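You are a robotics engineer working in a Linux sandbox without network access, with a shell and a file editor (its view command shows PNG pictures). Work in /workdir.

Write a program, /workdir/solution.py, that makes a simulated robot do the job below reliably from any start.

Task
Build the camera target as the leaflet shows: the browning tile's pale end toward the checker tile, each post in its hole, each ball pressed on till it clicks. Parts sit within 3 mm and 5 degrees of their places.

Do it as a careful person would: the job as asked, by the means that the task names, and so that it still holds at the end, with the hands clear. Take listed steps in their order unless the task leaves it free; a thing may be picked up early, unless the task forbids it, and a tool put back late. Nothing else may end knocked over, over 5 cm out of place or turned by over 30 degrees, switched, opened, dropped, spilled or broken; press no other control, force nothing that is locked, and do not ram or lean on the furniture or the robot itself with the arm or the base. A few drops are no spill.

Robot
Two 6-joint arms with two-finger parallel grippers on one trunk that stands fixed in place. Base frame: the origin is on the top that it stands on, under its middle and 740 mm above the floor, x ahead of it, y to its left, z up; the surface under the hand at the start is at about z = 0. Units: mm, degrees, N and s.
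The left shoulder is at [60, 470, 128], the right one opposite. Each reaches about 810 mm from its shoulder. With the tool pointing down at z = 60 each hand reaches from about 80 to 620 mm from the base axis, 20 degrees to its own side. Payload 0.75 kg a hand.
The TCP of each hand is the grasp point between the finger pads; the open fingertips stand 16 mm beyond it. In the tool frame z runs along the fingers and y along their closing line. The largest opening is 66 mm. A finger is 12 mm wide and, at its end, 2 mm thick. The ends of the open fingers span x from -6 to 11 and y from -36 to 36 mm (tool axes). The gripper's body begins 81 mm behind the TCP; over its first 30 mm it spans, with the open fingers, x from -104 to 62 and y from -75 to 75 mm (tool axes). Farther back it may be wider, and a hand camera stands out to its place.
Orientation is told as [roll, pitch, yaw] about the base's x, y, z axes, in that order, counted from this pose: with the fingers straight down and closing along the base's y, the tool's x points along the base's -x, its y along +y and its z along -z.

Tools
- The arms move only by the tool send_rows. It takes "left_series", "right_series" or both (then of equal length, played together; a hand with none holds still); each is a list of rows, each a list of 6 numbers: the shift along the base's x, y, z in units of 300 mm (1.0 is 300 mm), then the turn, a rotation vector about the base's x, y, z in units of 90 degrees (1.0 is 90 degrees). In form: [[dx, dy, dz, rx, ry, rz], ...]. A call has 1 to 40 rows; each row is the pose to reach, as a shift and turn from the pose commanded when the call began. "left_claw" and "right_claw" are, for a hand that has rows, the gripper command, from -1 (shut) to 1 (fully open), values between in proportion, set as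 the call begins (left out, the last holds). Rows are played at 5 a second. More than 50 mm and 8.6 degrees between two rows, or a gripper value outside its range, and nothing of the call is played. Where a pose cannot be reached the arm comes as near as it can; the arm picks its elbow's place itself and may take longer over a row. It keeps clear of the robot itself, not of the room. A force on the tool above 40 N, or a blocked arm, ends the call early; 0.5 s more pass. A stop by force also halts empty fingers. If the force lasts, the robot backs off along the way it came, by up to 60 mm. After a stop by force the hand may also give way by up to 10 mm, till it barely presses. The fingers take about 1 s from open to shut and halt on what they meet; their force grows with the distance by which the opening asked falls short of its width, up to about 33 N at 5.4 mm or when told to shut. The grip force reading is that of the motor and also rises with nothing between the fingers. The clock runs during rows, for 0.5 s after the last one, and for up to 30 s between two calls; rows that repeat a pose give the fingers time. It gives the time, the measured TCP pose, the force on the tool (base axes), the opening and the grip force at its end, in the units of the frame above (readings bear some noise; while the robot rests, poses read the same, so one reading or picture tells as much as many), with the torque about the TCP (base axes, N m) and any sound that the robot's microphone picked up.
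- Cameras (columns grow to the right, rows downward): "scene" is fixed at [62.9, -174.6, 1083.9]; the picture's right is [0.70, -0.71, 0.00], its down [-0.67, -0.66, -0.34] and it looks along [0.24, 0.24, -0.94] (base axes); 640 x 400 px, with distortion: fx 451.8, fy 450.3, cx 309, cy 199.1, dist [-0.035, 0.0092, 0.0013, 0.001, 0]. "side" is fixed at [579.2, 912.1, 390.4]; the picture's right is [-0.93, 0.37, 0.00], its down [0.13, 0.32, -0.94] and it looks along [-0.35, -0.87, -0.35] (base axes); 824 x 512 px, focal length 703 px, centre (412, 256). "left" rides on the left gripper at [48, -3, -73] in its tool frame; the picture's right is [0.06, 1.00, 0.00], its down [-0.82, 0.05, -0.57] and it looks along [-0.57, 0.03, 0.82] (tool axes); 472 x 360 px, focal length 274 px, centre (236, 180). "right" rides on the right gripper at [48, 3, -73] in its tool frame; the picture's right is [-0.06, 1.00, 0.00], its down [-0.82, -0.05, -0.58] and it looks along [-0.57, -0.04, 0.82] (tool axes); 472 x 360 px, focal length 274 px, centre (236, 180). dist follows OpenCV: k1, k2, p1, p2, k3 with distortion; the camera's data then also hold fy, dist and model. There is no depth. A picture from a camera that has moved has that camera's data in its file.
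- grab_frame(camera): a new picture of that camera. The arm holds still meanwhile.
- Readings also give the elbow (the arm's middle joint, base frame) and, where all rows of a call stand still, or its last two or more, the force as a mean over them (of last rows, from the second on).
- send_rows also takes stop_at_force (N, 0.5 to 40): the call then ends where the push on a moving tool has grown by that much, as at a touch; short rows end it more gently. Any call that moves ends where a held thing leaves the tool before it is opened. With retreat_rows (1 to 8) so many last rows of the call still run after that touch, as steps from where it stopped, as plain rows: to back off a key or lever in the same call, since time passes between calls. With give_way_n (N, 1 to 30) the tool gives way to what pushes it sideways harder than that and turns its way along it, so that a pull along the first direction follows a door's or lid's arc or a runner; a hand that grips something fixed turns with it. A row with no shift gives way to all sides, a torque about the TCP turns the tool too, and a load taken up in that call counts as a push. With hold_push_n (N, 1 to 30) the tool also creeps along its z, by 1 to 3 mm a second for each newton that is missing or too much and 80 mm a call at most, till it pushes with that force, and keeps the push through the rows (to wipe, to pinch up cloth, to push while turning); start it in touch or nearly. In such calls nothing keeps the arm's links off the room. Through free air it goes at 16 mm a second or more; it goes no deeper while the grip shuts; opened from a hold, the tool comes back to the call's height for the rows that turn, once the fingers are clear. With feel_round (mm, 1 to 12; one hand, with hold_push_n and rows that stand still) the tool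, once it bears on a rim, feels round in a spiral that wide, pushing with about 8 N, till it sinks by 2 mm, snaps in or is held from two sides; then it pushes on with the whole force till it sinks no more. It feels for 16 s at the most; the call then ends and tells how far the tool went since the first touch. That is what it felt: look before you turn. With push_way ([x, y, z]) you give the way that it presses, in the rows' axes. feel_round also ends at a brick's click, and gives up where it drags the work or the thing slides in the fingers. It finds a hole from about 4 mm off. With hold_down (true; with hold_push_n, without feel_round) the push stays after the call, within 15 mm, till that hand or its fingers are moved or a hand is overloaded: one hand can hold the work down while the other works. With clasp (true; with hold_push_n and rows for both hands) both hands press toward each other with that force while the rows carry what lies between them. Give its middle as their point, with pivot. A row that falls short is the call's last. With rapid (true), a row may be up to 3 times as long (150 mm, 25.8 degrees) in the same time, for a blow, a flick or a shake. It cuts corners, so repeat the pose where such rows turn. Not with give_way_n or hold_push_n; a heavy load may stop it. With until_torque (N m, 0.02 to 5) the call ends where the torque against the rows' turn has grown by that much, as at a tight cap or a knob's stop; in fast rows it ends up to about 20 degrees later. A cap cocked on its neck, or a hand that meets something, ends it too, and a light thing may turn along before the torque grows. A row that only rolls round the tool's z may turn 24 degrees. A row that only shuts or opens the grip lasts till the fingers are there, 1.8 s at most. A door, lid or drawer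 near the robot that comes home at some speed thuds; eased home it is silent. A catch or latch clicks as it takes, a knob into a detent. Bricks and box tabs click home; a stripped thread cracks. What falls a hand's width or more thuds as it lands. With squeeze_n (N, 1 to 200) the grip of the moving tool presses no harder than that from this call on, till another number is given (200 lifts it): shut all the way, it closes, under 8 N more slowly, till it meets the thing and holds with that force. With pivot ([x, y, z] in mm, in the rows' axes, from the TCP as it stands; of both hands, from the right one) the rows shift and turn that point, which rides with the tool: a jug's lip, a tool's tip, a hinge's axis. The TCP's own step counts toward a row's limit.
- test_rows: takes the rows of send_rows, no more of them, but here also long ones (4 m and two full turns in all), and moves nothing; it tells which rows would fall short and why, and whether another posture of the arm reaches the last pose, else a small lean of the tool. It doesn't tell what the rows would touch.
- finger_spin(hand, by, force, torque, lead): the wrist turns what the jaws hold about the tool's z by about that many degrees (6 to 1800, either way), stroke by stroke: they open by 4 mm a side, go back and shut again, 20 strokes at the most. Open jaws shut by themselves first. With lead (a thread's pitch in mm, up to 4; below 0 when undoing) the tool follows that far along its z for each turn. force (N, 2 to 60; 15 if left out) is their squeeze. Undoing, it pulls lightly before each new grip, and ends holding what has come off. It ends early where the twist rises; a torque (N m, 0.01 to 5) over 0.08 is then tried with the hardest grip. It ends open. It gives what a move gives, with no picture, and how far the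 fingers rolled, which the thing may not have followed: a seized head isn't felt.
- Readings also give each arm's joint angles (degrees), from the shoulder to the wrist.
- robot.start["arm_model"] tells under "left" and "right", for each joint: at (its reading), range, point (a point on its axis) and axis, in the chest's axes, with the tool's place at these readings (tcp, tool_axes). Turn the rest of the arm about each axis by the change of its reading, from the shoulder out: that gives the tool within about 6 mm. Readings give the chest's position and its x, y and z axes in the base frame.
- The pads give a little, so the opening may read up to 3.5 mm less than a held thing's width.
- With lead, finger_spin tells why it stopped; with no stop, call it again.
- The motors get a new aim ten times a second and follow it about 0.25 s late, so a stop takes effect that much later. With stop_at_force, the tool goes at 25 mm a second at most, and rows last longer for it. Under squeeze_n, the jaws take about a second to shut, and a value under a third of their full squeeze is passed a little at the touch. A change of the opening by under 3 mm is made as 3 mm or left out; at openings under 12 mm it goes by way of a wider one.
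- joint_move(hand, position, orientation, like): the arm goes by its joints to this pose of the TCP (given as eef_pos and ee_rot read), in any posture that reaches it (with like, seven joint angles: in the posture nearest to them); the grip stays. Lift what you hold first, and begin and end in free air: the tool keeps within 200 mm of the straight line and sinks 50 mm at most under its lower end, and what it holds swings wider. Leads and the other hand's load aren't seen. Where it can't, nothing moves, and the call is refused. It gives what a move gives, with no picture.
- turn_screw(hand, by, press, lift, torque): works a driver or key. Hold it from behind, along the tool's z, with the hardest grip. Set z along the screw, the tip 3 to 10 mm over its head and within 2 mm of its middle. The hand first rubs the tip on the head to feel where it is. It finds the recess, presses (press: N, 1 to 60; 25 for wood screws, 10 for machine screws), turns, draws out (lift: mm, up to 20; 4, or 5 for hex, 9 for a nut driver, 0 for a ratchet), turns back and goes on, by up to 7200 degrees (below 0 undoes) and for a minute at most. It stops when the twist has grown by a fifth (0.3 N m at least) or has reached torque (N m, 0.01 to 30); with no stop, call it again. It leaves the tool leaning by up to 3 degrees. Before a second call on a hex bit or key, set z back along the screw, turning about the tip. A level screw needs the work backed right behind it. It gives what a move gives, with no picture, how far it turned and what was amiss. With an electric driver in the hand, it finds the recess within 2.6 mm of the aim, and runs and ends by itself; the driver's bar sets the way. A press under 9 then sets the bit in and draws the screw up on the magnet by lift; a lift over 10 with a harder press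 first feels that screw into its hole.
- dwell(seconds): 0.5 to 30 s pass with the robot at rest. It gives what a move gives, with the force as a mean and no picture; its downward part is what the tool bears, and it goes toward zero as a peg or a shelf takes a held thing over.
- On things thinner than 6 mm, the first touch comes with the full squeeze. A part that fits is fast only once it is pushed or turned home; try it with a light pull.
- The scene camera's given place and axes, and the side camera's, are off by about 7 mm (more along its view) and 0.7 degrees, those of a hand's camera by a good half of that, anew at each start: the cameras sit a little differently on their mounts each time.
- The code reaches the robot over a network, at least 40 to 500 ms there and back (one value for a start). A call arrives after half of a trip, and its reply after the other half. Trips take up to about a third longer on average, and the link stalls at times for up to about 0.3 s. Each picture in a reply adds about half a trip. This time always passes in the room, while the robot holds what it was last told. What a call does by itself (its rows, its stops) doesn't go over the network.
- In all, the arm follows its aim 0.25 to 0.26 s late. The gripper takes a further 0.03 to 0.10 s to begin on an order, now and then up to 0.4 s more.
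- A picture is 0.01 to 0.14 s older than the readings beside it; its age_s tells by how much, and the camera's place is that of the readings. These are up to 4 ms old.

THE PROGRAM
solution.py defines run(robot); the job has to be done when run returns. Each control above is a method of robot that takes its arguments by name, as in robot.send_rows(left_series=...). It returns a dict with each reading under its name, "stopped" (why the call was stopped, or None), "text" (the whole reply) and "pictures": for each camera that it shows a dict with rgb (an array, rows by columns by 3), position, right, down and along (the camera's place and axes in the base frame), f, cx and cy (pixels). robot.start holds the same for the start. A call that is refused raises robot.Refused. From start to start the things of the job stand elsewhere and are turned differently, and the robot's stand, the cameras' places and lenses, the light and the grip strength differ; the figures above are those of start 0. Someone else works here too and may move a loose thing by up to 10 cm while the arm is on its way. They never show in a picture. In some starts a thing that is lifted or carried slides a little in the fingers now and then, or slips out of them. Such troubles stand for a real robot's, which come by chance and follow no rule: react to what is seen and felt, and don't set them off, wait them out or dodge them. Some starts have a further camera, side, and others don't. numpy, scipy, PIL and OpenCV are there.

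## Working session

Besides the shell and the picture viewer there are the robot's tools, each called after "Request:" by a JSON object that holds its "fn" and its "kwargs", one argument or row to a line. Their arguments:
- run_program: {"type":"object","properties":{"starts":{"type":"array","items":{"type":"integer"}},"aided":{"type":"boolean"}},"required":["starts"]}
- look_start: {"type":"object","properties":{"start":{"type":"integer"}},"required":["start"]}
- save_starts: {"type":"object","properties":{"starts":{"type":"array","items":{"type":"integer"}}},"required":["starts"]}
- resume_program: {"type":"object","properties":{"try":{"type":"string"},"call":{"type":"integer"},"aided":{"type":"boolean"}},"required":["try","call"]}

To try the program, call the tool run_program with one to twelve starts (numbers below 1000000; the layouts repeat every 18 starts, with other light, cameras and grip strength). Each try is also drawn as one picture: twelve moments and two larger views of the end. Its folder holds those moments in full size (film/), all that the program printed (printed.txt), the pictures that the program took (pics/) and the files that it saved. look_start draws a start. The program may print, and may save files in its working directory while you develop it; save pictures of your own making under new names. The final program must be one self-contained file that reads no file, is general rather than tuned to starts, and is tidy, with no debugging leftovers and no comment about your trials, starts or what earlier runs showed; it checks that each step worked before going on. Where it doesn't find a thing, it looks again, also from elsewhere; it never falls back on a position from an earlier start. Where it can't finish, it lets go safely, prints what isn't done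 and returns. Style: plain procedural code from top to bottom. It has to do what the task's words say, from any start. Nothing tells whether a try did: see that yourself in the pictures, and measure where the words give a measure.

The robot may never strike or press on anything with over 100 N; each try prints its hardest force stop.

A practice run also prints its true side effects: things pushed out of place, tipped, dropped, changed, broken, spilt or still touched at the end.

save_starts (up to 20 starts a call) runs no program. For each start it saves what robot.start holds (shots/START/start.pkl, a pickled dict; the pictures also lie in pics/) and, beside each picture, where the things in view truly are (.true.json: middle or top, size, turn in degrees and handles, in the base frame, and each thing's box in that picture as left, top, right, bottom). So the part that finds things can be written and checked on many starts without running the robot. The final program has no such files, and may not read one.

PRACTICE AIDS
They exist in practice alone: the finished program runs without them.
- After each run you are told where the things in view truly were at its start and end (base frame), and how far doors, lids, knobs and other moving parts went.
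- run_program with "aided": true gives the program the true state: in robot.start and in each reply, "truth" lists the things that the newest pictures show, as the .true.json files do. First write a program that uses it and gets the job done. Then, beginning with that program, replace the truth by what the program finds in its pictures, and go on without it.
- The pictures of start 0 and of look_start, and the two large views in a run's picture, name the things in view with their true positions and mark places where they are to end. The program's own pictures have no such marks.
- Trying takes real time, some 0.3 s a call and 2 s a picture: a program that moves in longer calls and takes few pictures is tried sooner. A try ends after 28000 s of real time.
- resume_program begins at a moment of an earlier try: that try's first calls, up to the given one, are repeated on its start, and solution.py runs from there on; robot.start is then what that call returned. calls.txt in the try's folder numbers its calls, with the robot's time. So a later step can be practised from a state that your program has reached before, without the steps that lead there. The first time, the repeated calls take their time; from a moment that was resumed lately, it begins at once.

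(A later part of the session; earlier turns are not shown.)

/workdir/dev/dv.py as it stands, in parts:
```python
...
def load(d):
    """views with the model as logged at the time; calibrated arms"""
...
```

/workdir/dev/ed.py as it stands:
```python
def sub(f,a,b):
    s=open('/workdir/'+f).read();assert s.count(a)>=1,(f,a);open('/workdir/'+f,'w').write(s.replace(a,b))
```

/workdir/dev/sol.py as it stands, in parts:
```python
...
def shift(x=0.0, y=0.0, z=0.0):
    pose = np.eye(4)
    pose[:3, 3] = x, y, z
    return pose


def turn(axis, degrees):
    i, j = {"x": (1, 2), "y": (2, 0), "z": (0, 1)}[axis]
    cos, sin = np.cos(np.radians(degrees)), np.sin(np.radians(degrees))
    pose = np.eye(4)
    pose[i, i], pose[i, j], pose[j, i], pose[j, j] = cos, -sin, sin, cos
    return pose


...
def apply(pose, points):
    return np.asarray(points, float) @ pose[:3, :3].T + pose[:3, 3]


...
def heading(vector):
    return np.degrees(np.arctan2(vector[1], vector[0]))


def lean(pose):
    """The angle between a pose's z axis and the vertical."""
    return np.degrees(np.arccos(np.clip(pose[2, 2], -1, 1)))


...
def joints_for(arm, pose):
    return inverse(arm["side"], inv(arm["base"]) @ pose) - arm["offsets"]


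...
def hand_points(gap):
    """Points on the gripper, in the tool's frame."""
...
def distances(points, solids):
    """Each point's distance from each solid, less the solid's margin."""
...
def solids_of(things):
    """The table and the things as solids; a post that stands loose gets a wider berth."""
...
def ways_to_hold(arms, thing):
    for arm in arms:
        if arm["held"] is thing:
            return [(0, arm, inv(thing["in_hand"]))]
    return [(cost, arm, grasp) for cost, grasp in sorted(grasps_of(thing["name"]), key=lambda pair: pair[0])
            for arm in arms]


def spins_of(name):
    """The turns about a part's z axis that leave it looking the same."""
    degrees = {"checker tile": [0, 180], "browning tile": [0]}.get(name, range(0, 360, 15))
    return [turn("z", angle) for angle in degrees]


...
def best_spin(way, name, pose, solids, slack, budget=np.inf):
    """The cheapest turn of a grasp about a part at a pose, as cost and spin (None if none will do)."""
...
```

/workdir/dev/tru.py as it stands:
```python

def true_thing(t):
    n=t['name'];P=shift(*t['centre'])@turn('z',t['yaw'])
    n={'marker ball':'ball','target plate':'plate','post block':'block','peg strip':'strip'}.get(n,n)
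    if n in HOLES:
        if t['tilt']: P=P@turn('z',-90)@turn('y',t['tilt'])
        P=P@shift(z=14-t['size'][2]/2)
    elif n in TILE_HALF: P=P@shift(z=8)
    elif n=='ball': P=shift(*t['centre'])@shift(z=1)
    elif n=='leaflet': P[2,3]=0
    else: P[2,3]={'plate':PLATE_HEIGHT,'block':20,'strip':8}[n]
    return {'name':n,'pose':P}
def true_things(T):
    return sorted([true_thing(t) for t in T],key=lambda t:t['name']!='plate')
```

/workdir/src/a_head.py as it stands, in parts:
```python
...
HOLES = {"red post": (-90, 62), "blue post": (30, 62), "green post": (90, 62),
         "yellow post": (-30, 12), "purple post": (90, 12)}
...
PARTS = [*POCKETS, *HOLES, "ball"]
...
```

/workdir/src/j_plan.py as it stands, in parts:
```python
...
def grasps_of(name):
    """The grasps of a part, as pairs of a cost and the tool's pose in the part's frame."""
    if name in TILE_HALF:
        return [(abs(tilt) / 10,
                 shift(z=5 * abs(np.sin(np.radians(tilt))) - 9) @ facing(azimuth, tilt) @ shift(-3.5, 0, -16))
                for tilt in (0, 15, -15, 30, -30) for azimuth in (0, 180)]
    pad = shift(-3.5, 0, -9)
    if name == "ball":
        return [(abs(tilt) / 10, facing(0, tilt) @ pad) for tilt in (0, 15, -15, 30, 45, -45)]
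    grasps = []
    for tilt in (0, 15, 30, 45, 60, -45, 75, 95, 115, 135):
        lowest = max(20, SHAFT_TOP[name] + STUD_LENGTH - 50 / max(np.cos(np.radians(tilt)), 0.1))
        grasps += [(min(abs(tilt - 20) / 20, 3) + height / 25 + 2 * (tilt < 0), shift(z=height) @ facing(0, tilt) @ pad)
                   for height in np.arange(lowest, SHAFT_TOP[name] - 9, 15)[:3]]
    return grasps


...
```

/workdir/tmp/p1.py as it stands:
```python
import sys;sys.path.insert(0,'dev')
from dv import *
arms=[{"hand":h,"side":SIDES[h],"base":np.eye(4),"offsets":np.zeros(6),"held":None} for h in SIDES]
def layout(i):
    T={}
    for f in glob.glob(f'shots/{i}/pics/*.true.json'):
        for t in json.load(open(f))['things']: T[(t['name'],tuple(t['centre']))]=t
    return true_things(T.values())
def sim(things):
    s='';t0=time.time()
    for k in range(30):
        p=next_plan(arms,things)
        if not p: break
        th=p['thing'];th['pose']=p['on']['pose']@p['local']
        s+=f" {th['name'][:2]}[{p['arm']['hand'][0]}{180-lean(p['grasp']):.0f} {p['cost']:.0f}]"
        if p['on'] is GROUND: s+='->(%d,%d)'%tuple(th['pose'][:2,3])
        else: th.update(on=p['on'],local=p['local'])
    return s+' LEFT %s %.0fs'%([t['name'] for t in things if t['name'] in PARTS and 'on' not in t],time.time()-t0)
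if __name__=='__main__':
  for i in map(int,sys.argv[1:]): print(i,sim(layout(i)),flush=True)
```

```bash
cd /workdir && cat > tmp/p2.py <<'E'
import sys;sys.path.insert(0,'tmp')
from p1 import *
for i in (7,16):
    things=layout(i);th=next(t for t in things if t['name']=='red post');print(i,th['pose'][:3,3],th['pose'][:3,2],[(t['name'],t['pose'][:3,3],heading(t['pose'][:2,0])) for t in things if t['name']=='block'])
    others=[t for t in things if t is not th and (t['name'] not in PARTS)];S=solids_of(others)
    for w in ways_to_hold(arms[:1],th):
        c,sp=best_spin(w,th['name'],th['pose'],S,24)
        cg,_=best_spin(w,th['name'],things[0]['pose']@shift(*HOLES['red post']),S,12)
        tools=[th['pose']@s@w[2] for s in spins_of(th['name'])];tools=[t for t in tools if abs(t[2,1])<.14 and t[2,2]<0]
        pts=hand_points(40)
        if tools and 180-lean(w[2])>40: print(round(180-lean(w[2])),w[2][2,3].round(),'take %.1f give %.1f'%(c,cg),[(joints_for(arms[0],t).round(),distances(apply(t,pts),S).min(1).round()) for t in tools])
E
python tmp/p2.py; python - <<'E'
import cv2
a=cv2.imread('/workdir/shots/7/pics/000_scene.png');b=cv2.imread('/workdir/shots/16/pics/000_scene.png')
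import numpy as np
cv2.imwrite('/workdir/tmp/a.png',np.hstack([a,b]))
E
```

```text
7 [336.5  595.03  16.88] [-0.91 -0.41 -0.09] [('block', array([350., 380.,  20.]), np.float64(-90.0))]
45 41.0 take inf give 2.1 [(array([-25.,  -7., 170., 179.,  33.,   0.]), array([ -5., 278., 553.,  34., 513., 397.]))]
60 28.0 take inf give 2.5 [(array([-25., -12., 159., 165.,   1.,  14.]), array([  4., 292., 567.,  33., 513., 386.]))]
45 56.0 take inf give 2.1 [(array([-25.,  -8., 173., 179.,  35.,   0.]), array([ -6., 275., 548.,  39., 515., 410.]))]
60 43.0 take inf give 2.5 [(array([-25., -15., 161., 166.,   2.,  13.]), array([  3., 287., 561.,  36., 514., 399.]))]
75 26.0 take inf give 2.9 [(array([-24., -10., 148.,   0.,  22., 179.]), array([  5., 301., 579.,  36., 515., 372.]))]
45 71.0 take inf give 2.0 [(array([-25., -10., 176., 178.,  36.,   1.]), array([ -7., 272., 543.,  44., 516., 424.]))]
95 23.0 take inf give inf [(array([-24.,   0., 133.,   0.,  47., 180.]), array([  6., 314., 593.,  42., 518., 344.]))]
115 19.0 take inf give inf [(array([-24.,  13., 118.,  -0.,  69., 180.]), array([  5., 325., 608.,  48., 521., 287.]))]
135 16.0 take inf give inf [(array([-24.,  26., 104.,  -0.,  90., 180.]), array([  4., 333., 621.,  51., 523., 226.]))]
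60 58.0 take inf give 2.5 [(array([-25., -18., 164., 165.,   2.,  15.]), array([  2., 282., 556.,  39., 516., 413.]))]
75 41.0 take inf give 2.9 [(array([-25., -12., 151.,   0.,  21., 179.]), array([  3., 296., 573.,  37., 516., 385.]))]
95 38.0 take inf give inf [(array([-24.,  -2., 136.,   0.,  46., 180.]), array([  5., 309., 587.,  39., 518., 358.]))]
115 34.0 take inf give inf [(array([-24.,  11., 121.,  -0.,  68., 180.]), array([  3., 320., 601.,  42., 519., 300.]))]
135 31.0 take inf give inf [(array([-24.,  24., 108.,  -0.,  88., 180.]), array([  3., 328., 614.,  45., 520., 240.]))]
75 56.0 take inf give 2.9 [(array([-25., -15., 154.,   1.,  21., 179.]), array([  2., 291., 567.,  39., 516., 399.]))]
95 53.0 take inf give 3.5 [(array([-24.,  -4., 139.,   0.,  45., 180.]), array([  4., 304., 581.,  39., 517., 372.]))]
115 49.0 take inf give inf [(array([-24.,   9., 125.,  -0.,  67., 180.]), array([  2., 315., 594.,  39., 518., 314.]))]
135 46.0 take inf give inf [(array([-24.,  22., 112.,  -0.,  86., 180.]), array([  2., 323., 607.,  40., 518., 253.]))]
45 36.0 take inf give 1.8 [(array([ -25.,   -9.,  169.,  179.,   30., -179.]), array([  3., 280., 555.,  34., 513., 397.]))]
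45 51.0 take inf give 1.8 [(array([ -25.,  -11.,  172.,  178.,   31., -179.]), array([  2., 276., 550.,  39., 515., 410.]))]
45 66.0 take inf give 1.8 [(array([ -25.,  -13.,  175.,  178.,   32., -179.]), array([  1., 273., 545.,  44., 516., 424.]))]
16 [378.27 468.68  16.88] [-0.99  0.05 -0.09] [('block', array([370., 269.,  20.]), np.float64(-65.0))]
45 41.0 take inf give 2.1 [(array([ -4.,  -5., 167., 170.,  33.,   4.]), array([ -5., 296., 414., 303.,  41., 579.]))]
60 28.0 take inf give 2.5 [(array([ -2.,  -9., 156., 113.,   3.,  63.]), array([  4., 297., 402., 291.,  38., 580.]))]
45 56.0 take inf give 2.0 [(array([ -5.,  -6., 170., 169.,  34.,   4.]), array([ -6., 297., 421., 318.,  46., 580.]))]
60 43.0 take inf give 2.4 [(array([ -2., -12., 159., 118.,   4.,  57.]), array([  3., 298., 408., 306.,  41., 580.]))]
75 26.0 take inf give 3.6 [(array([ -1.,  -7., 145.,   4.,  22., 173.]), array([  5., 298., 394., 271.,  38., 582.]))]
45 71.0 take inf give 2.0 [(array([ -6.,  -8., 173., 168.,  36.,   4.]), array([ -7., 298., 428., 333.,  53., 581.]))]
95 23.0 take inf give inf [(array([  0.,   2., 130.,  -0.,  48., 177.]), array([  6., 300., 383., 242.,  40., 584.]))]
115 19.0 take inf give inf [(array([  1.,  15., 115.,  -1.,  71., 178.]), array([  5., 303., 372., 188.,  42., 587.]))]
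135 16.0 take inf give inf [(array([  1.,  28., 100.,  -1.,  92., 178.]), array([  4., 305., 362., 121.,  44., 590.]))]
60 58.0 take inf give 2.4 [(array([ -3., -14., 161., 120.,   4.,  55.]), array([  2., 299., 415., 321.,  45., 581.]))]
75 41.0 take inf give 3.5 [(array([ -1.,  -9., 148.,   4.,  22., 172.]), array([  3., 299., 400., 286.,  40., 582.]))]
95 38.0 take inf give inf [(array([ -0.,   0., 133.,  -0.,  47., 177.]), array([  5., 300., 388., 257.,  39., 584.]))]
115 34.0 take inf give inf [(array([  0.,  13., 118.,  -1.,  69., 178.]), array([  3., 301., 376., 203.,  39., 586.]))]
135 31.0 take inf give inf [(array([  1.,  26., 104.,  -1.,  90., 178.]), array([  3., 302., 365., 136.,  39., 588.]))]
75 56.0 take inf give 2.8 [(array([ -2., -12., 151.,   4.,  21., 172.]), array([  2., 300., 406., 301.,  42., 582.]))]
95 53.0 take inf give inf [(array([ -0.,  -2., 136.,  -0.,  46., 177.]), array([  4., 300., 393., 271.,  39., 583.]))]
115 49.0 take inf give inf [(array([  0.,  11., 122.,  -1.,  68., 178.]), array([  2., 299., 380., 217.,  36., 585.]))]
135 46.0 take inf give inf [(array([  1.,  24., 108.,  -1.,  88., 178.]), array([  2., 299., 368., 151.,  35., 586.]))]
45 36.0 take inf give 1.7 [(array([  -4.,   -6.,  166.,  170.,   30., -175.]), array([  3., 296., 413., 303.,  41., 579.]))]
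45 51.0 take inf give 1.7 [(array([  -5.,   -8.,  169.,  169.,   31., -175.]), array([  2., 297., 419., 318.,  46., 580.]))]
45 66.0 take inf give 1.7 [(array([  -6.,  -10.,  172.,  167.,   32., -175.]), array([  1., 299., 427., 333.,  53., 581.]))]
```

```bash
cd /workdir && python - <<'E'
import sys;sys.path.insert(0,'dev')
from ed import sub
sub('src/j_plan.py','(0, 15, 30, 45, 60, -45, 75, 95, 115, 135)','(0, 15, 30, 45, 60, 75, 95, 115, 135, -45, -60, -75, -95, -115)')
E
dev/mk.sh dev/log.py dev/tru.py dev/x5.py; (python tmp/p1.py 1 7 5 > tmp/o1 & python tmp/p1.py 13 16 4 > tmp/o2; wait); cat tmp/o1 tmp/o2
```

```text
1  ch[r30 10] br[r0 3] pu[l0 5] ye[l0 3] bl[l15 3] re[l75 10] gr[l95 16]->(390,205) gr[l60 9] ba[l0 2] ba[l15 4] ba[l0 2] ba[r30 7] ba[l30 6] LEFT [] 17s
7  ch[r30 9] br[r15 5] pu[l15 3] ye[l0 3] gr[l15 5] bl[l15 3] re[l95 14]->(255,70) re[l60 7] ba[r15 4] ba[r45 9] ba[r30 6] ba[l15 4] ba[r15 5]->(210,25) ba[l0 1] LEFT [] 14s
5  ch[r0 2] br[r0 3]->(120,-65) br[l0 2] pu[l15 2] ye[l15 2] gr[l15 2] bl[l0 3] re[l95 16]->(390,70) re[l60 10] ba[r45 9] ba[r15 4] ba[l30 7] ba[l15 4] ba[r0 2] LEFT [] 15s
13  ch[r0 3] br[r15 4] ye[l15 3] gr[l30 4] bl[l15 4] pu[l135 20]->(390,160) pu[l60 10] re[l115 18]->(165,70) re[l75 8] ba[r0 1] ba[r15 4] ba[r0 2] ba[r0 3] ba[r30 7] LEFT [] 15s
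16  ch[r0 1] br[r0 1] pu[l60 9] ye[l0 4] gr[r15 3] bl[l15 3] re[l95 15]->(255,160) re[l60 8] ba[r15 3] ba[r0 2] ba[r0 1] ba[r0 1] ba[r15 6] LEFT [] 11s
4  ch[r15 4] br[r0 1] pu[l30 4] ye[l15 2] gr[r30 5] bl[r15 3] re[l75 9] ba[r15 4] ba[r15 9] ba[r0 2] ba[r15 4] ba[r45 8] LEFT [] 7s
```

Request:
{"fn": "run_program", "kwargs": {
  "starts": [54,55,59,61,67,69,70,71],
  "aided": true
}}

```text
start 54: the program ran to its end; ended at 707 s after 440 calls; force stops 0; side effects: ct post4 is still touched; picture: runs/015_start54/film.png
truly, at the start (base frame, mm): target plate middle [193.0, 174.0, 13.0], turned -83.0 degrees; checker tile middle [391.0, -56.0, 8.0], turned -75.0 degrees; browning tile middle [270.0, -347.0, 8.0], turned -6.0 degrees; red post middle [427.0, 349.0, 13.0], turned 160.0 degrees; blue post middle [493.0, 249.0, 51.0], turned -11.0 degrees; green post middle [452.0, 463.0, 44.0], turned 134.0 degrees; yellow post middle [345.0, 245.0, 36.0], turned -93.0 degrees; purple post middle [237.0, 428.0, 29.0], turned -48.0 degrees; marker ball middle [480.0, 113.0, 14.0], turned -42.0 degrees; marker ball middle [370.0, -215.0, 14.0], turned 179.0 degrees; marker ball middle [147.0, -117.0, 14.0], turned -173.0 degrees; marker ball middle [353.0, -310.0, 14.0], turned 15.0 degrees; marker ball middle [452.0, -172.0, 14.0], turned -124.0 degrees; peg strip middle [300.0, -150.0, 7.0], turned -90.0 degrees; leaflet middle [624.0, -110.0, 133.0], turned -90.0 degrees; post block middle [350.0, 430.0, 10.0], turned -90.0 degrees
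truly, at the end (base frame, mm): target plate middle [193.0, 174.0, 13.0], turned -83.0 degrees; checker tile middle [136.0, 226.0, 30.0], turned -83.0 degrees; browning tile middle [149.0, 121.0, 30.0], turned -83.0 degrees; red post middle [427.0, 349.0, 13.0], turned 160.0 degrees; blue post middle [493.0, 249.0, 51.0], turned -11.0 degrees; green post middle [452.0, 463.0, 44.0], turned 134.0 degrees; yellow post middle [345.0, 245.0, 36.0], turned -93.0 degrees; purple post middle [287.0, 469.0, 313.0], turned -32.0 degrees; marker ball middle [480.0, 113.0, 14.0], turned -42.0 degrees; marker ball middle [370.0, -215.0, 14.0], turned 179.0 degrees; marker ball middle [147.0, -117.0, 14.0], turned -173.0 degrees; marker ball middle [353.0, -310.0, 14.0], turned 15.0 degrees; marker ball middle [452.0, -172.0, 14.0], turned -124.0 degrees; post block middle [350.0, 430.0, 10.0], turned -90.0 degrees
Setback 101 the checker tile doesn't sit right
Setback 250 the purple post won't go into its place
Setback 319 the purple post won't go into its place
Setback 387 the purple post won't go into its place
done 2 440 706.5
cpu 42

start 55: the program ran to its end; ended at 653 s after 476 calls; force stops 0; side effects: none; picture: runs/015_start55/film.png
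truly, at the start (base frame, mm): target plate middle [258.0, 114.0, 13.0], turned -92.0 degrees; checker tile middle [313.0, -131.0, 8.0], turned -123.0 degrees; browning tile middle [307.0, -286.0, 8.0], turned -78.0 degrees; red post middle [291.0, 617.0, 13.0], turned -75.0 degrees; blue post middle [406.0, 423.0, 51.0], turned 46.0 degrees; green post middle [146.0, 321.0, 12.0], turned -112.0 degrees; yellow post middle [78.0, 153.0, 36.0], turned -24.0 degrees; purple post middle [186.0, 393.0, 29.0], turned 98.0 degrees; marker ball middle [410.0, 142.0, 14.0], turned -152.0 degrees; marker ball middle [63.0, 83.0, 14.0], turned -46.0 degrees; marker ball middle [130.0, 77.0, 14.0], turned -121.0 degrees; marker ball middle [150.0, -260.0, 14.0], turned -86.0 degrees; marker ball middle [107.0, -183.0, 14.0], turned 71.0 degrees; post block middle [250.0, 430.0, 10.0], turned -90.0 degrees; leaflet middle [504.0, -132.0, 133.0], turned -91.0 degrees; peg strip middle [200.0, -150.0, 7.0], turned -90.0 degrees
truly, at the end (base frame, mm): target plate middle [258.0, 114.0, 13.0], turned -92.0 degrees; checker tile middle [209.0, 173.0, 30.0], turned 88.0 degrees; browning tile middle [206.0, 68.0, 30.0], turned -92.0 degrees; red post middle [323.0, 202.0, 67.0], turned -46.0 degrees; blue post middle [319.0, 82.0, 59.0], turned -17.0 degrees; green post middle [146.0, 321.0, 12.0], turned -112.0 degrees; yellow post middle [270.0, 143.0, 44.0], turned 43.0 degrees; purple post middle [267.0, 24.0, 37.0], turned 58.0 degrees; marker ball middle [410.0, 142.0, 14.0], turned -152.0 degrees; marker ball middle [63.0, 83.0, 14.0], turned -46.0 degrees; marker ball middle [130.0, 77.0, 14.0], turned -121.0 degrees; marker ball middle [150.0, -260.0, 14.0], turned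 -86.0 degrees; marker ball middle [107.0, -183.0, 14.0], turned 71.0 degrees; post block middle [250.0, 430.0, 10.0], turned -90.0 degrees
Setback 242 the green post isn't where it was
Setback 302 the green post isn't where it was
Setback 362 the green post isn't where it was
Setback 422 the green post isn't where it was
done 6 476 653.0
cpu 87

start 59: the program ran to its end; ended at 708 s after 464 calls; force stops 0; side effects: ct browning is still touched; picture: runs/015_start59/film.png
truly, at the start (base frame, mm): target plate middle [250.0, 90.0, 13.0], turned 69.0 degrees; checker tile middle [453.0, -145.0, 8.0], turned 79.0 degrees; browning tile middle [392.0, -339.0, 8.0], turned -165.0 degrees; red post middle [181.0, 295.0, 13.0], turned 29.0 degrees; blue post middle [338.0, 578.0, 51.0], turned 139.0 degrees; green post middle [530.0, 184.0, 44.0], turned 119.0 degrees; yellow post middle [555.0, 353.0, 36.0], turned -16.0 degrees; purple post middle [471.0, 309.0, 29.0], turned -40.0 degrees; marker ball middle [161.0, -367.0, 14.0], turned -170.0 degrees; marker ball middle [442.0, -31.0, 14.0], turned -17.0 degrees; marker ball middle [240.0, -143.0, 14.0], turned -143.0 degrees; marker ball middle [76.0, -127.0, 14.0], turned -112.0 degrees; marker ball middle [349.0, -128.0, 14.0], turned -59.0 degrees; post block middle [350.0, 380.0, 10.0], turned -90.0 degrees; peg strip middle [300.0, -200.0, 7.0], turned -90.0 degrees; leaflet middle [620.0, -184.0, 133.0], turned -92.0 degrees
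truly, at the end (base frame, mm): target plate middle [251.0, 89.0, 13.0], turned 69.0 degrees; checker tile middle [276.0, 17.0, 30.0], turned 69.0 degrees; browning tile middle [287.0, 470.0, 308.0], turned 180.0 degrees; red post middle [181.0, 295.0, 13.0], turned 29.0 degrees; blue post middle [338.0, 578.0, 51.0], turned 139.0 degrees; green post middle [530.0, 184.0, 44.0], turned 119.0 degrees; yellow post middle [555.0, 353.0, 36.0], turned -16.0 degrees; purple post middle [272.0, 177.0, 37.0], turned -66.0 degrees; marker ball middle [161.0, -367.0, 14.0], turned -170.0 degrees; marker ball middle [442.0, -31.0, 14.0], turned -17.0 degrees; marker ball middle [240.0, -143.0, 14.0], turned -143.0 degrees; marker ball middle [76.0, -127.0, 14.0], turned -112.0 degrees; marker ball middle [349.0, -128.0, 14.0], turned -59.0 degrees; post block middle [350.0, 380.0, 10.0], turned -90.0 degrees; peg strip middle [300.0, -200.0, 7.0], turned -90.0 degrees
Setback 157 the browning tile won't go into its place
Setback 228 the browning tile won't go into its place
Setback 329 the purple post doesn't sit right
Setback 411 the browning tile won't go into its place
done 2 464 707.0
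cpu 45

start 61: the program ran to its end; ended at 923 s after 530 calls; force stops 0; side effects: ct post0 is still touched; picture: runs/015_start61/film.png
truly, at the start (base frame, mm): target plate middle [384.0, 88.0, 13.0], turned -85.0 degrees; checker tile middle [453.0, -116.0, 8.0], turned 68.0 degrees; browning tile middle [452.0, -201.0, 8.0], turned 1.0 degrees; red post middle [296.0, 577.0, 13.0], turned -66.0 degrees; blue post middle [132.0, 239.0, 51.0], turned 155.0 degrees; green post middle [446.0, 406.0, 44.0], turned 132.0 degrees; yellow post middle [276.0, 359.0, 36.0], turned 117.0 degrees; purple post middle [267.0, 290.0, 29.0], turned 58.0 degrees; marker ball middle [486.0, -348.0, 14.0], turned -165.0 degrees; marker ball middle [340.0, -360.0, 14.0], turned -2.0 degrees; marker ball middle [236.0, -168.0, 14.0], turned 60.0 degrees; marker ball middle [226.0, -100.0, 14.0], turned 90.0 degrees; marker ball middle [104.0, -311.0, 14.0], turned 132.0 degrees; peg strip middle [300.0, -200.0, 7.0], turned -90.0 degrees; post block middle [350.0, 380.0, 10.0], turned -90.0 degrees; leaflet middle [624.0, -184.0, 133.0], turned -90.0 degrees
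truly, at the end (base frame, mm): target plate middle [383.0, 88.0, 13.0], turned -85.0 degrees; checker tile middle [329.0, 141.0, 30.0], turned 95.0 degrees; browning tile middle [337.0, 35.0, 30.0], turned -85.0 degrees; red post middle [308.0, 470.0, 320.0], turned 102.0 degrees; blue post middle [448.0, 64.0, 59.0], turned -175.0 degrees; green post middle [453.0, 3.0, 52.0], turned 110.0 degrees; yellow post middle [393.0, 119.0, 44.0], turned 95.0 degrees; purple post middle [403.0, -1.0, 37.0], turned -70.0 degrees; marker ball middle [486.0, -348.0, 14.0], turned -165.0 degrees; marker ball middle [340.0, -360.0, 14.0], turned -2.0 degrees; marker ball middle [236.0, -168.0, 14.0], turned 60.0 degrees; marker ball middle [226.0, -100.0, 14.0], turned 90.0 degrees; marker ball middle [104.0, -311.0, 14.0], turned 132.0 degrees; post block middle [350.0, 380.0, 10.0], turned -90.0 degrees; peg strip middle [300.0, -200.0, 7.0], turned -90.0 degrees
Setback 155 the purple post doesn't sit right
STOP 328 stopped in row 4 (left hand): the held thing left the tool; the commanded pose is now the measured one
Setback 328 the left arm stopped: stopped in row 4 (left hand): the held thing left the tool; the commanded pose is now the measured one
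Setback 418 the red post won't go into its place
Setback 477 the plate isn't where it was
done 6 530 920.7
cpu 59

start 67: the program ran to its end; ended at 843 s after 576 calls; force stops 0; side effects: none; picture: runs/015_start67/film.png
truly, at the start (base frame, mm): target plate middle [311.0, -6.0, 13.0], turned -88.0 degrees; checker tile middle [169.0, -191.0, 8.0], turned -60.0 degrees; browning tile middle [234.0, -517.0, 8.0], turned -133.0 degrees; red post middle [474.0, 62.0, 13.0], turned -42.0 degrees; blue post middle [442.0, 270.0, 51.0], turned 130.0 degrees; green post middle [265.0, 484.0, 44.0], turned 108.0 degrees; yellow post middle [124.0, 244.0, 36.0], turned 76.0 degrees; purple post middle [196.0, 401.0, 13.0], turned -72.0 degrees; marker ball middle [153.0, -98.0, 14.0], turned -34.0 degrees; marker ball middle [328.0, -172.0, 14.0], turned 126.0 degrees; marker ball middle [162.0, -302.0, 14.0], turned 153.0 degrees; marker ball middle [323.0, -269.0, 14.0], turned -38.0 degrees; marker ball middle [375.0, -196.0, 14.0], turned -28.0 degrees; peg strip middle [250.0, -300.0, 7.0], turned -90.0 degrees; post block middle [297.0, 294.0, 10.0], turned -86.0 degrees; leaflet middle [556.0, -267.0, 133.0], turned -93.0 degrees
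truly, at the end (base frame, mm): target plate middle [311.0, -6.0, 13.0], turned -88.0 degrees; checker tile middle [258.0, 49.0, 30.0], turned -88.0 degrees; browning tile middle [263.0, -56.0, 30.0], turned -88.0 degrees; red post middle [380.0, 87.0, 81.0], turned -58.0 degrees; blue post middle [374.0, -33.0, 59.0], turned 107.0 degrees; green post middle [376.0, -94.0, 52.0], turned 152.0 degrees; yellow post middle [322.0, 24.0, 44.0], turned 92.0 degrees; purple post middle [326.0, -95.0, 37.0], turned 33.0 degrees; marker ball middle [153.0, -98.0, 14.0], turned -34.0 degrees; marker ball middle [328.0, -172.0, 14.0], turned 126.0 degrees; marker ball middle [162.0, -302.0, 14.0], turned 153.0 degrees; marker ball middle [323.0, -269.0, 14.0], turned -38.0 degrees; marker ball middle [375.0, -196.0, 14.0], turned -28.0 degrees; post block middle [297.0, 294.0, 10.0], turned -86.0 degrees; peg strip middle [250.0, -300.0, 7.0], turned -90.0 degrees; leaflet middle [556.0, -267.0, 133.0], turned -93.0 degrees
Setback 226 the fingers missed the purple post
Setback 288 the fingers missed the purple post
Setback 353 the fingers missed the purple post
Setback 522 the red post isn't where it was put
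done 6 576 841.9
cpu 73

start 69: the program ran to its end; ended at 714 s after 485 calls; force stops 0; side effects: ct post1 is still touched; picture: runs/015_start69/film.png
truly, at the start (base frame, mm): target plate middle [369.0, 70.0, 13.0], turned 92.0 degrees; checker tile middle [456.0, -153.0, 8.0], turned -64.0 degrees; browning tile middle [424.0, -392.0, 8.0], turned 66.0 degrees; red post middle [171.0, 267.0, 13.0], turned 106.0 degrees; blue post middle [564.0, 368.0, 51.0], turned 84.0 degrees; green post middle [263.0, 397.0, 44.0], turned -45.0 degrees; yellow post middle [443.0, 389.0, 36.0], turned 165.0 degrees; purple post middle [429.0, 263.0, 29.0], turned -41.0 degrees; marker ball middle [77.0, -98.0, 14.0], turned -76.0 degrees; marker ball middle [311.0, -398.0, 14.0], turned 165.0 degrees; marker ball middle [370.0, -155.0, 14.0], turned -163.0 degrees; marker ball middle [208.0, -195.0, 14.0], turned 178.0 degrees; marker ball middle [375.0, -253.0, 14.0], turned 95.0 degrees; peg strip middle [300.0, -200.0, 7.0], turned -90.0 degrees; leaflet middle [620.0, -166.0, 133.0], turned -91.0 degrees; post block middle [350.0, 380.0, 10.0], turned -90.0 degrees
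truly, at the end (base frame, mm): target plate middle [369.0, 70.0, 13.0], turned 92.0 degrees; checker tile middle [421.0, 14.0, 30.0], turned 92.0 degrees; browning tile middle [417.0, 119.0, 30.0], turned 92.0 degrees; red post middle [171.0, 267.0, 13.0], turned 106.0 degrees; blue post middle [285.0, 471.0, 314.0], turned 100.0 degrees; green post middle [304.0, 158.0, 52.0], turned -73.0 degrees; yellow post middle [358.0, 40.0, 44.0], turned 122.0 degrees; purple post middle [354.0, 159.0, 37.0], turned -58.0 degrees; marker ball middle [77.0, -98.0, 14.0], turned -76.0 degrees; marker ball middle [311.0, -398.0, 14.0], turned 165.0 degrees; marker ball middle [370.0, -155.0, 14.0], turned -163.0 degrees; marker ball middle [208.0, -195.0, 14.0], turned 178.0 degrees; marker ball middle [375.0, -253.0, 14.0], turned 95.0 degrees; post block middle [350.0, 380.0, 10.0], turned -90.0 degrees; peg strip middle [300.0, -200.0, 7.0], turned -90.0 degrees
STOP 80 stopped in row 4 (right hand): the held thing left the tool; the commanded pose is now the measured one
Setback 80 the right arm stopped: stopped in row 4 (right hand): the held thing left the tool; the commanded pose is now the measured one
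Setback 247 the purple post doesn't sit right
Setback 361 the green post doesn't sit right
Setback 432 the plate isn't where it was
done 5 485 712.1
cpu 54

start 70: the program ran to its end; ended at 552 s after 372 calls; force stops 0; side effects: none; picture: runs/015_start70/film.png
truly, at the start (base frame, mm): target plate middle [235.0, -16.0, 13.0], turned -88.0 degrees; checker tile middle [80.0, -161.0, 8.0], turned -98.0 degrees; browning tile middle [351.0, -369.0, 8.0], turned 100.0 degrees; red post middle [334.0, 471.0, 13.0], turned -93.0 degrees; blue post middle [194.0, 287.0, 51.0], turned 113.0 degrees; green post middle [409.0, -14.0, 44.0], turned 165.0 degrees; yellow post middle [187.0, 390.0, 36.0], turned -31.0 degrees; purple post middle [508.0, 194.0, 13.0], turned -67.0 degrees; marker ball middle [221.0, -469.0, 14.0], turned -87.0 degrees; marker ball middle [378.0, -153.0, 14.0], turned 53.0 degrees; marker ball middle [358.0, -278.0, 14.0], turned 90.0 degrees; marker ball middle [397.0, -215.0, 14.0], turned -56.0 degrees; marker ball middle [102.0, -280.0, 14.0], turned 168.0 degrees; leaflet middle [562.0, -191.0, 133.0], turned -92.0 degrees; post block middle [370.0, 269.0, 10.0], turned -65.0 degrees; peg strip middle [250.0, -300.0, 7.0], turned -90.0 degrees
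truly, at the end (base frame, mm): target plate middle [235.0, -16.0, 13.0], turned -88.0 degrees; checker tile middle [183.0, 40.0, 30.0], turned -88.0 degrees; browning tile middle [187.0, -65.0, 30.0], turned -88.0 degrees; red post middle [334.0, 471.0, 13.0], turned -93.0 degrees; blue post middle [194.0, 287.0, 51.0], turned 113.0 degrees; green post middle [409.0, -14.0, 44.0], turned 165.0 degrees; yellow post middle [187.0, 390.0, 36.0], turned -31.0 degrees; purple post middle [508.0, 194.0, 13.0], turned -67.0 degrees; marker ball middle [221.0, -469.0, 14.0], turned -87.0 degrees; marker ball middle [378.0, -153.0, 14.0], turned 53.0 degrees; marker ball middle [358.0, -278.0, 14.0], turned 90.0 degrees; marker ball middle [397.0, -215.0, 14.0], turned -56.0 degrees; marker ball middle [102.0, -280.0, 14.0], turned 168.0 degrees; peg strip middle [250.0, -300.0, 7.0], turned -90.0 degrees; post block middle [370.0, 269.0, 10.0], turned -65.0 degrees
Setback 138 the purple post isn't where it was
Setback 198 the purple post isn't where it was
Setback 258 the purple post isn't where it was
Setback 318 the purple post isn't where it was
done 2 372 550.1
cpu 41

start 71: the program ran to its end; ended at 825 s after 629 calls; force stops 0; side effects: ct ball4 is still touched; picture: runs/015_start71/film.png
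truly, at the start (base frame, mm): target plate middle [376.0, -34.0, 13.0], turned -95.0 degrees; checker tile middle [346.0, -498.0, 8.0], turned -129.0 degrees; browning tile middle [422.0, -280.0, 8.0], turned -85.0 degrees; red post middle [197.0, 56.0, 13.0], turned -143.0 degrees; blue post middle [563.0, 172.0, 51.0], turned -60.0 degrees; green post middle [137.0, 169.0, 44.0], turned -2.0 degrees; yellow post middle [591.0, 53.0, 36.0], turned 170.0 degrees; purple post middle [468.0, 267.0, 29.0], turned 107.0 degrees; marker ball middle [240.0, -34.0, 14.0], turned 132.0 degrees; marker ball middle [171.0, -373.0, 14.0], turned -101.0 degrees; marker ball middle [456.0, -198.0, 14.0], turned -94.0 degrees; marker ball middle [191.0, -71.0, 14.0], turned 144.0 degrees; marker ball middle [228.0, -217.0, 14.0], turned 144.0 degrees; peg strip middle [300.0, -300.0, 7.0], turned -90.0 degrees; leaflet middle [608.0, -293.0, 133.0], turned -95.0 degrees; post block middle [350.0, 280.0, 10.0], turned -90.0 degrees
truly, at the end (base frame, mm): target plate middle [376.0, -34.0, 13.0], turned -95.0 degrees; checker tile middle [331.0, 29.0, 30.0], turned -95.0 degrees; browning tile middle [322.0, -78.0, 30.0], turned -95.0 degrees; red post middle [445.0, 51.0, 67.0], turned -81.0 degrees; blue post middle [435.0, -69.0, 59.0], turned -80.0 degrees; green post middle [430.0, -129.0, 52.0], turned 26.0 degrees; yellow post middle [390.0, -5.0, 44.0], turned 144.0 degrees; purple post middle [380.0, -125.0, 37.0], turned 160.0 degrees; marker ball middle [380.0, -125.0, 72.0], turned 97.0 degrees; marker ball middle [390.0, -5.0, 86.0], turned 120.0 degrees; marker ball middle [430.0, -129.0, 101.0], turned -130.0 degrees; marker ball middle [435.0, -69.0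, 116.0], turned 125.0 degrees; marker ball middle [286.0, -469.0, 315.0], turned -40.0 degrees; peg strip middle [300.0, -300.0, 7.0], turned -90.0 degrees; post block middle [350.0, 280.0, 10.0], turned -90.0 degrees; leaflet middle [608.0, -293.0, 133.0], turned -95.0 degrees
Setback 155 the purple post doesn't sit right
Setback 270 the green post doesn't sit right
Setback 339 the plate isn't where it was
Setback 576 the plate isn't where it was
done 11 629 824.2
cpu 59
```

```bash
cd /workdir && for s in 54 59; do echo == $s; grep -v TRUTH runs/015_start$s/notes.txt | cut -c1-120 | awk '$1<260'; done
```

```text
== 54
68 PLAN checker tile [391. -56.  16.] -> plate left 15.0 cost 5.1 112.4
70    refit check m1.00 s1.00 [ 1.2  1.3  0.  -0.1 -0.1 -0. ]
72    refit check m0.97 s1.00 [ 0.1 -0.3 -0.7 -0.4 -0.1 -0. ]
76    refit check m0.96 s1.00 [-0.1  0.2  0.1 -0.1  0.  -0.1]
79    gap 49.0
81    held check m0.92 s0.96 [-1.3 -0.  -0.5  0.1  0.6 -0. ]
83    refit plate m1.00 s0.19 [-0.1  0.2  0.1 -0.2  0.4  0. ]
85    held check m0.92 s0.96 [ 0.   0.   0.   0.1 -0.1 -0. ]
85    refit plate m1.00 s0.34 [-0.1  0.4 -0.4  0.1 -0.4  0. ]
87    held check m0.95 s0.96 [ 0.  0. -0. -0.  0. -0.]
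87    refit plate m0.99 s0.35 [ 0.2  0.4  0.2 -0.  -0.1 -0. ]
91    rub 0 [-0.4 -1.   1.9]
92    rub 1 [-0.  -1.8  2.4]
93    rub 1.5 [-0.4  0.2  1.9]
94    rub 2 [-0.3  0.2  1.8]
95    rub 2 [-0.1 -0.8  1.7]
97    push 4 [ 0.  -0.2  1.5]
101    refit check m0.88 s1.00 [0.3 0.2 1.7 3.  0.5 0.1]
101    miss [0.3 0.2 1.7 3.  0.5 0.1]
101 SETBACK the checker tile doesn't sit right
155 PLAN checker tile [137. 227.  40.] -> plate left 0.0 cost 0.9 229.5
157    refit check m0.98 s1.00 [-0.5 -1.2 -2.1  1.   0.1  0. ]
159    refit check m0.93 s1.00 [-0.1  0.8  1.4  0.9  0.1 -0.1]
161    refit check m0.88 s1.00 [ 0.  -0.1  0.1  0.7  0.2  0. ]
163    gap 49.0
165    held check m0.92 s0.96 [-1.2 -0.  -0.4 -0.1  1.1 -0. ]
167    refit plate m1.00 s0.23 [ 0.3  0.2 -0.8 -0.2 -0.1  0. ]
169    held check m0.92 s0.96 [-0.  -0.  -0.1  0.   0.  -0. ]
169    refit plate m1.00 s0.37 [-0.6  0.4  0.8  0.1 -0.   0. ]
171    held check m0.92 s0.96 [-0.   0.   0.1  0.  -0.3  0.1]
171    refit plate m0.98 s0.36 [ 0.  -0.  -0.   0.1 -0.1  0. ]
175    rub 0 [ 0.1 -0.   3.7]
176    rub 1 [ 1.  -1.8  3. ]
177    rub 1.5 [ 1.1 -1.6  2.9]
178    rub 2 [ 0.7 -1.1  3. ]
179    rub 2 [ 0.4 -0.8  2.8]
180    rub 2.5 [-0.9 -1.2  0.3]
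182    push 4 [ 0.4 -0.7  0.1]
186    refit check m0.93 s1.00 [-0.2 -0.4 -0.4 -0.4  0.3  0.4]
186    miss [-0.2 -0.4 -0.4 -0.4  0.3  0.4]
187 PLAN browning tile [ 270. -347.   16.] -> plate right 15.0 cost 4.7 293.4
189    refit brown m0.92 s1.00 [ 4.4 -0.   1.1  0.2  0.  -0.3]
191    refit brown m1.00 s0.88 [-0.5  0.1 -1.2 -0.1 -0.   0.4]
193    refit brown m0.99 s0.88 [-0.1  0.  -0.2  0.1 -0.1 -0. ]
197    gap 35.0
199    held brown m1.00 s0.79 [-0.4 -0.1 -0.  -0.2  0.1  0.1]
201    refit plate m1.00 s0.16 [ 0.5 -0.6 -0.3  0.1  0.3  0.1]
203    held brown m0.95 s0.79 [ 0.2 -0.  -0.   0.  -0.  -0. ]
203    refit plate m1.00 s0.17 [ 0.2  0.3  0.3 -0.1 -0.  -0.1]
206    held brown m0.99 s0.79 [-0. -0. -0. -0. -0.  0.]
206    refit plate m1.00 s0.14 [ 0.  -0.4  0.1  0.  -0.   0. ]
211    rub 0 [-0.4 -0.1  4.2]
212    rub 1 [-0.8  1.1  4. ]
213    rub 1.5 [-0.6  1.   3.8]
214    rub 2 [-0.6  0.8  3.8]
215    rub 2 [-0.8  0.1  4. ]
216    rub 2.5 [-0.3  0.4  4. ]
217    rub 3 [-0.1  0.3  0.1]
219    push 4 [0.5 0.1 0.3]
223    refit brown m0.94 s0.87 [-0.2 -0.   0.1  0.  -0.1  0. ]
223    miss [-0.2 -0.   0.1  0.  -0.1  0. ]
224 PLAN purple post [237. 428.  14.] -> plate left 0.0 cost 2.8 373.5
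226    refit purpl m1.00 s1.00 [-0.4  0.1 -2.1  0.  -0.3  0. ]
228    refit purpl m1.00 s1.00 [-0.2  0.   0.8 -0.1 -0.2 -0. ]
230    refit purpl m1.00 s1.00 [ 0.   0.   0.2  0.  -0.1  0. ]
232    gap 14.5
234    held purpl m1.00 s0.55 [-0.  -0.  -0.5  0.3 -0.7  0. ]
236    refit plate m1.00 s0.21 [-0.8  0.3 -0.2 -0.  -0.2 -0. ]
238    held purpl m0.96 s0.57 [ 0.3 -0.1 -0.4  0.3 -0.7  0. ]
238    refit plate m0.98 s0.15 [ 0.1 -0.1 -0.3 -0.2  0.  -0. ]
240    held purpl m0.98 s0.57 [-0.   0.1 -0.1 -0.3 -0.1 -0. ]
240    refit plate m1.00 s0.12 [ 0.   0.3  0.1 -0.2  0.1 -0.1]
243    rub 0 [ 0.8 -0.8 13.1]
244    rub 1 [ 1.1 -1.8 12.8]
245    rub 1.5 [ 0.7 -0.1 13.1]
246    rub 2 [ 0.3  0.  13.1]
247    rub 2 [ 0.2  0.3 13.2]
248    rub 2.5 [ 0.2 -0.2 13.1]
249    rub 3 [ 0.2 -0.2 13.1]
250    rub 3.5 [ 0.2 -0.3 13.1]
250 SETBACK the purple post won't go into its place
== 59
69 PLAN checker tile [ 453. -145.   16.] -> plate right 0.0 cost 2.0 121.2
71    refit check m1.00 s1.00 [ 0.8  1.1 -0.2  0.   0.1  0.3]
73    refit check m0.96 s1.00 [-0.  -0.   0.2  0.1 -0.2 -0.1]
76    refit check m0.95 s1.00 [-0.   0.2 -0.   0.2  0.  -0. ]
81    gap 48.9
83    held check m0.93 s0.96 [ 0.1 -0.  -0.7 -0.   0.5  0.1]
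85    refit plate m1.00 s0.22 [ 0.2 -0.4  0.4 -0.  -0.2 -0. ]
87    held check m0.91 s0.96 [ 0.   0.  -0.  -0.1  0.2 -0. ]
87    refit plate m0.97 s0.32 [-0.6  0.1 -0.8  0.1  0.4  0.1]
90    held check m0.91 s0.96 [-0.  0.  0. -0. -0.  0.]
90    refit plate m0.94 s0.33 [ 0.5 -0.1  0.4  0.   0.1  0. ]
95    rub 0 [-0.2  0.7  1.9]
96    rub 1 [-0.1 -0.2  2.5]
97    rub 1.5 [-0.  -0.4  2.2]
98    rub 2 [-0.1 -0.4  2.2]
99    rub 2 [-0.  -0.3  2.1]
100    rub 2.5 [-0.   0.1  1.6]
102    push 4 [-0.2 -0.1  0.5]
106    refit check m0.93 s1.00 [ 0.5 -0.2 -0.1  0.  -0.4 -0. ]
106    miss [ 0.5 -0.2 -0.1  0.  -0.4 -0. ]
106 PLAN browning tile [ 392. -339.   16.] -> table right 0.0 cost 3.4 188.9
108    refit brown m0.92 s1.00 [ 2.5  0.9 -0.2  0.  -0.4  0.7]
110    refit brown m1.00 s0.88 [-0.2 -0.2  0.4 -0.1  0.5  0. ]
112    refit brown m1.00 s0.88 [ 0.  -0.2  0.1  0.  -0.1  0.1]
114    gap 35.1
116    held brown m0.92 s0.81 [ 0.2  0.1 -0.5  0.  -0.1  0.1]
118    held brown m1.00 s0.81 [-0.  -0.   0.   0.1  0.1  0. ]
120    held brown m1.00 s0.81 [ 0.  -0.   0.   0.   0.1  0. ]
124    push 4 [-0.8  1.   0.2]
128    refit brown m1.00 s0.88 [-0.6  1.2 -0.1  0.2  0.3  0.1]
128    miss [-0.6  1.2 -0.1  0.2  0.3  0.1]
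129 PLAN browning tile [119.4 -63.8  15.9] -> plate left 0.0 cost 2.1 223.9
131    refit brown m0.97 s1.00 [ 0.3  0.6 -0.2 -0.1 -0.2  0. ]
133    refit brown m0.99 s0.88 [ 0.2 -0.8  0.2 -0.1  0.2 -0.1]
136    refit brown m1.00 s0.88 [ 0.1 -0.1  0.   0.1 -0.1 -0. ]
140    gap 35.1
142    held brown m1.00 s0.81 [ 0.   0.3  0.2 -0.3 -0.1 -0.1]
144    refit plate m1.00 s0.28 [-0.2 -0.7  0.2 -0.3 -0.4 -0. ]
146    held brown m0.95 s0.81 [ 0.1 -0.  -0.  -0.  -0.   0. ]
146    refit plate m0.98 s0.18 [ 0.   0.1 -0.3  0.2  0.1 -0. ]
148    held brown m0.98 s0.81 [-0.   0.   0.   0.1 -0.1  0.1]
148    refit plate m0.96 s0.12 [-0.2 -0.3  0.1 -0.  -0.   0. ]
150    rub 0 [0.3 0.8 3.7]
151    rub 1 [ 1.3 -1.3  3.6]
152    rub 1.5 [-0.5  0.5  3.4]
153    rub 2 [-0.   0.6  3.4]
154    rub 2 [0.3 0.4 3.3]
155    rub 2.5 [0.3 0.4 3.2]
156    rub 3 [-0.2  0.6  3.1]
157    rub 3.5 [0.2 0.7 3. ]
157 SETBACK the browning tile won't go into its place
210 PLAN browning tile [120.  -64.1  15.9] -> plate left 0.0 cost 0.6 348.8
212    refit plate m1.00 s0.29 [-2.  -0.4 -0.8  0.  -0.  -0. ]
214    held brown m0.94 s0.81 [ 0.1  0.  -0.4  0.5 -0.1  0.1]
214    refit plate m0.98 s0.17 [ 0.8 -0.9  0.7  0.  -0.1  0. ]
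218    held brown m0.99 s0.81 [ 0.   0.  -0.   0.2 -0.   0. ]
218    refit plate m0.96 s0.12 [ 0.1  0.2  0.  -0.  -0.   0. ]
221    rub 0 [-0.3  0.4  3.8]
222    rub 1 [ 0.3 -0.4  3.6]
223    rub 1.5 [-0.2  0.1  3.5]
224    rub 2 [-1.1 -1.2  3.7]
225    rub 2 [-1.4 -1.2  3.7]
226    rub 2.5 [-0.3 -0.4  3.6]
227    rub 3 [-1.   0.9  3.6]
228    rub 3.5 [ 1.4 -0.5  3.1]
228 SETBACK the browning tile won't go into its place
```

```bash
cd /workdir && cat > tmp/r1.py <<'E'
import sys;sys.path.insert(0,'dev')
from dv import *
d,name,a,b=sys.argv[1],sys.argv[2],int(sys.argv[3]),int(sys.argv[4])
L=pickle.load(open(d+'/log.pkl','rb'))
for e in L:
    if 'r' in e and a<=e.get('n',0)<=b:
        r=e['r'];h='left' if 'left_series' in e['kw'] else 'right'
        T={t['name']:t for t in r.get('truth') or []}
        t=T.get(name);p=T.get('target plate')
        print(e['n'],e['k'][:4],r.get(h+'_eef_pos') if e['k']=='send_rows' else '',r.get(h+'_force') if e['k']=='send_rows' else '',t and (t['centre'],t['yaw'],t['tilt']),p and (p['centre'][:2],p['yaw']),list(r.get('pictures') or []))
E
python tmp/r1.py runs/015_start54 "purple post" 236 250; python - <<'E'
import sys;sys.path.insert(0,'/workdir/dev')
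from dv import *
print((shift(193,174)@turn('z',-83)@shift(90,12))[:2,3])
E
python tmp/r1.py runs/015_start59 "browning tile" 146 158
```

```text
236 grab   ([204.0, 108.0, 158.0], -90.0, 0) ([193.0, 174.0], -83.0) ['left']
237 send [214.8, 81.7, 94.9] [-0.9, -1.5, 2.7] ([215.0, 86.0, 82.0], -98.0, 1) ([193.0, 174.0], -83.0) []
238 grab   ([215.0, 86.0, 82.0], -98.0, 1) ([193.0, 174.0], -83.0) ['left']
239 send [215.0, 81.9, 75.4] [-1.3, 2.2, 1.7] ([215.0, 87.0, 63.0], -98.0, 2) ([193.0, 174.0], -83.0) []
240 grab   ([215.0, 87.0, 63.0], -98.0, 2) ([193.0, 174.0], -83.0) ['left']
241 send [215.2, 81.5, 67.6] [-0.4, -0.4, 3.4] ([215.0, 86.0, 55.0], -99.0, 2) ([193.0, 174.0], -83.0) []
242 send [215.6, 82.1, 65.7] [2.9, -10.1, -2.4] ([216.0, 87.0, 53.0], -99.0, 2) ([193.0, 174.0], -83.0) []
243 send [216.2, 81.8, 62.8] [0.3, 0.8, 10.3] ([216.0, 87.0, 51.0], -98.0, 4) ([193.0, 174.0], -83.0) []
244 send [216.6, 80.9, 62.5] [1.6, -5.6, 11.8] ([217.0, 86.0, 50.0], -98.0, 6) ([193.0, 174.0], -83.0) []
245 send [216.1, 82.5, 62.8] [2.6, -8.5, 3.3] ([216.0, 87.0, 51.0], -98.0, 7) ([193.0, 174.0], -83.0) []
246 send [215.8, 82.6, 62.8] [2.0, -7.7, 3.2] ([216.0, 88.0, 51.0], -98.0, 7) ([193.0, 174.0], -83.0) []
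247 send [215.6, 82.9, 62.9] [2.5, -8.1, 3.2] ([216.0, 88.0, 51.0], -99.0, 7) ([193.0, 174.0], -83.0) []
248 send [215.7, 82.3, 62.8] [2.2, -7.5, 4.4] ([216.0, 87.0, 51.0], -98.0, 7) ([193.0, 174.0], -83.0) []
249 send [215.6, 82.4, 62.8] [3.1, -9.6, 2.7] ([216.0, 87.0, 51.0], -98.0, 7) ([193.0, 174.0], -83.0) []
250 send [215.6, 82.4, 62.8] [3.3, -9.2, 2.9] ([216.0, 87.0, 51.0], -98.0, 7) ([193.0, 174.0], -83.0) []
[215.88  86.13]
146 grab   ([311.0, 118.0, 66.0], 69.0, 0) ([251.0, 90.0], 69.0) ['left']
147 send [315.8, 121.5, 61.0] [0.3, 0.0, 2.3] ([312.0, 116.0, 46.0], 69.0, 0) ([251.0, 90.0], 69.0) []
148 grab   ([312.0, 116.0, 46.0], 69.0, 0) ([251.0, 90.0], 69.0) ['left']
149 send [316.3, 121.4, 52.9] [1.3, -0.5, 3.1] ([313.0, 116.0, 38.0], 69.0, 0) ([251.0, 90.0], 69.0) []
150 send [315.9, 122.0, 49.3] [-1.3, 4.5, 10.5] ([312.0, 117.0, 34.0], 69.0, 0) ([251.0, 90.0], 69.0) []
151 send [316.9, 120.0, 49.1] [-1.3, 1.1, 9.4] ([313.0, 115.0, 34.0], 69.0, 0) ([251.0, 90.0], 69.0) []
152 send [315.1, 121.7, 49.0] [4.3, -6.2, 3.7] ([312.0, 117.0, 34.0], 69.0, 0) ([251.0, 90.0], 69.0) []
153 send [315.6, 121.8, 49.0] [3.2, -2.7, 4.4] ([312.0, 117.0, 34.0], 69.0, 0) ([251.0, 90.0], 69.0) []
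154 send [315.9, 121.6, 48.9] [1.1, -2.4, 0.9] ([312.0, 116.0, 34.0], 69.0, 0) ([251.0, 90.0], 69.0) []
155 send [315.9, 121.6, 48.8] [4.6, -6.4, 5.8] ([312.0, 116.0, 34.0], 69.0, 1) ([251.0, 90.0], 69.0) []
156 send [315.4, 121.8, 48.7] [5.4, -6.0, 4.6] ([312.0, 117.0, 34.0], 69.0, 1) ([251.0, 90.0], 69.0) []
157 send [315.8, 121.9, 48.6] [4.9, -5.6, 2.8] ([312.0, 117.0, 34.0], 69.0, 1) ([251.0, 90.0], 69.0) []
158 send [315.4, 120.0, 258.0] [0.6, 0.4, -5.2] ([312.0, 116.0, 243.0], 69.0, 1) ([251.0, 90.0], 69.0) []
```

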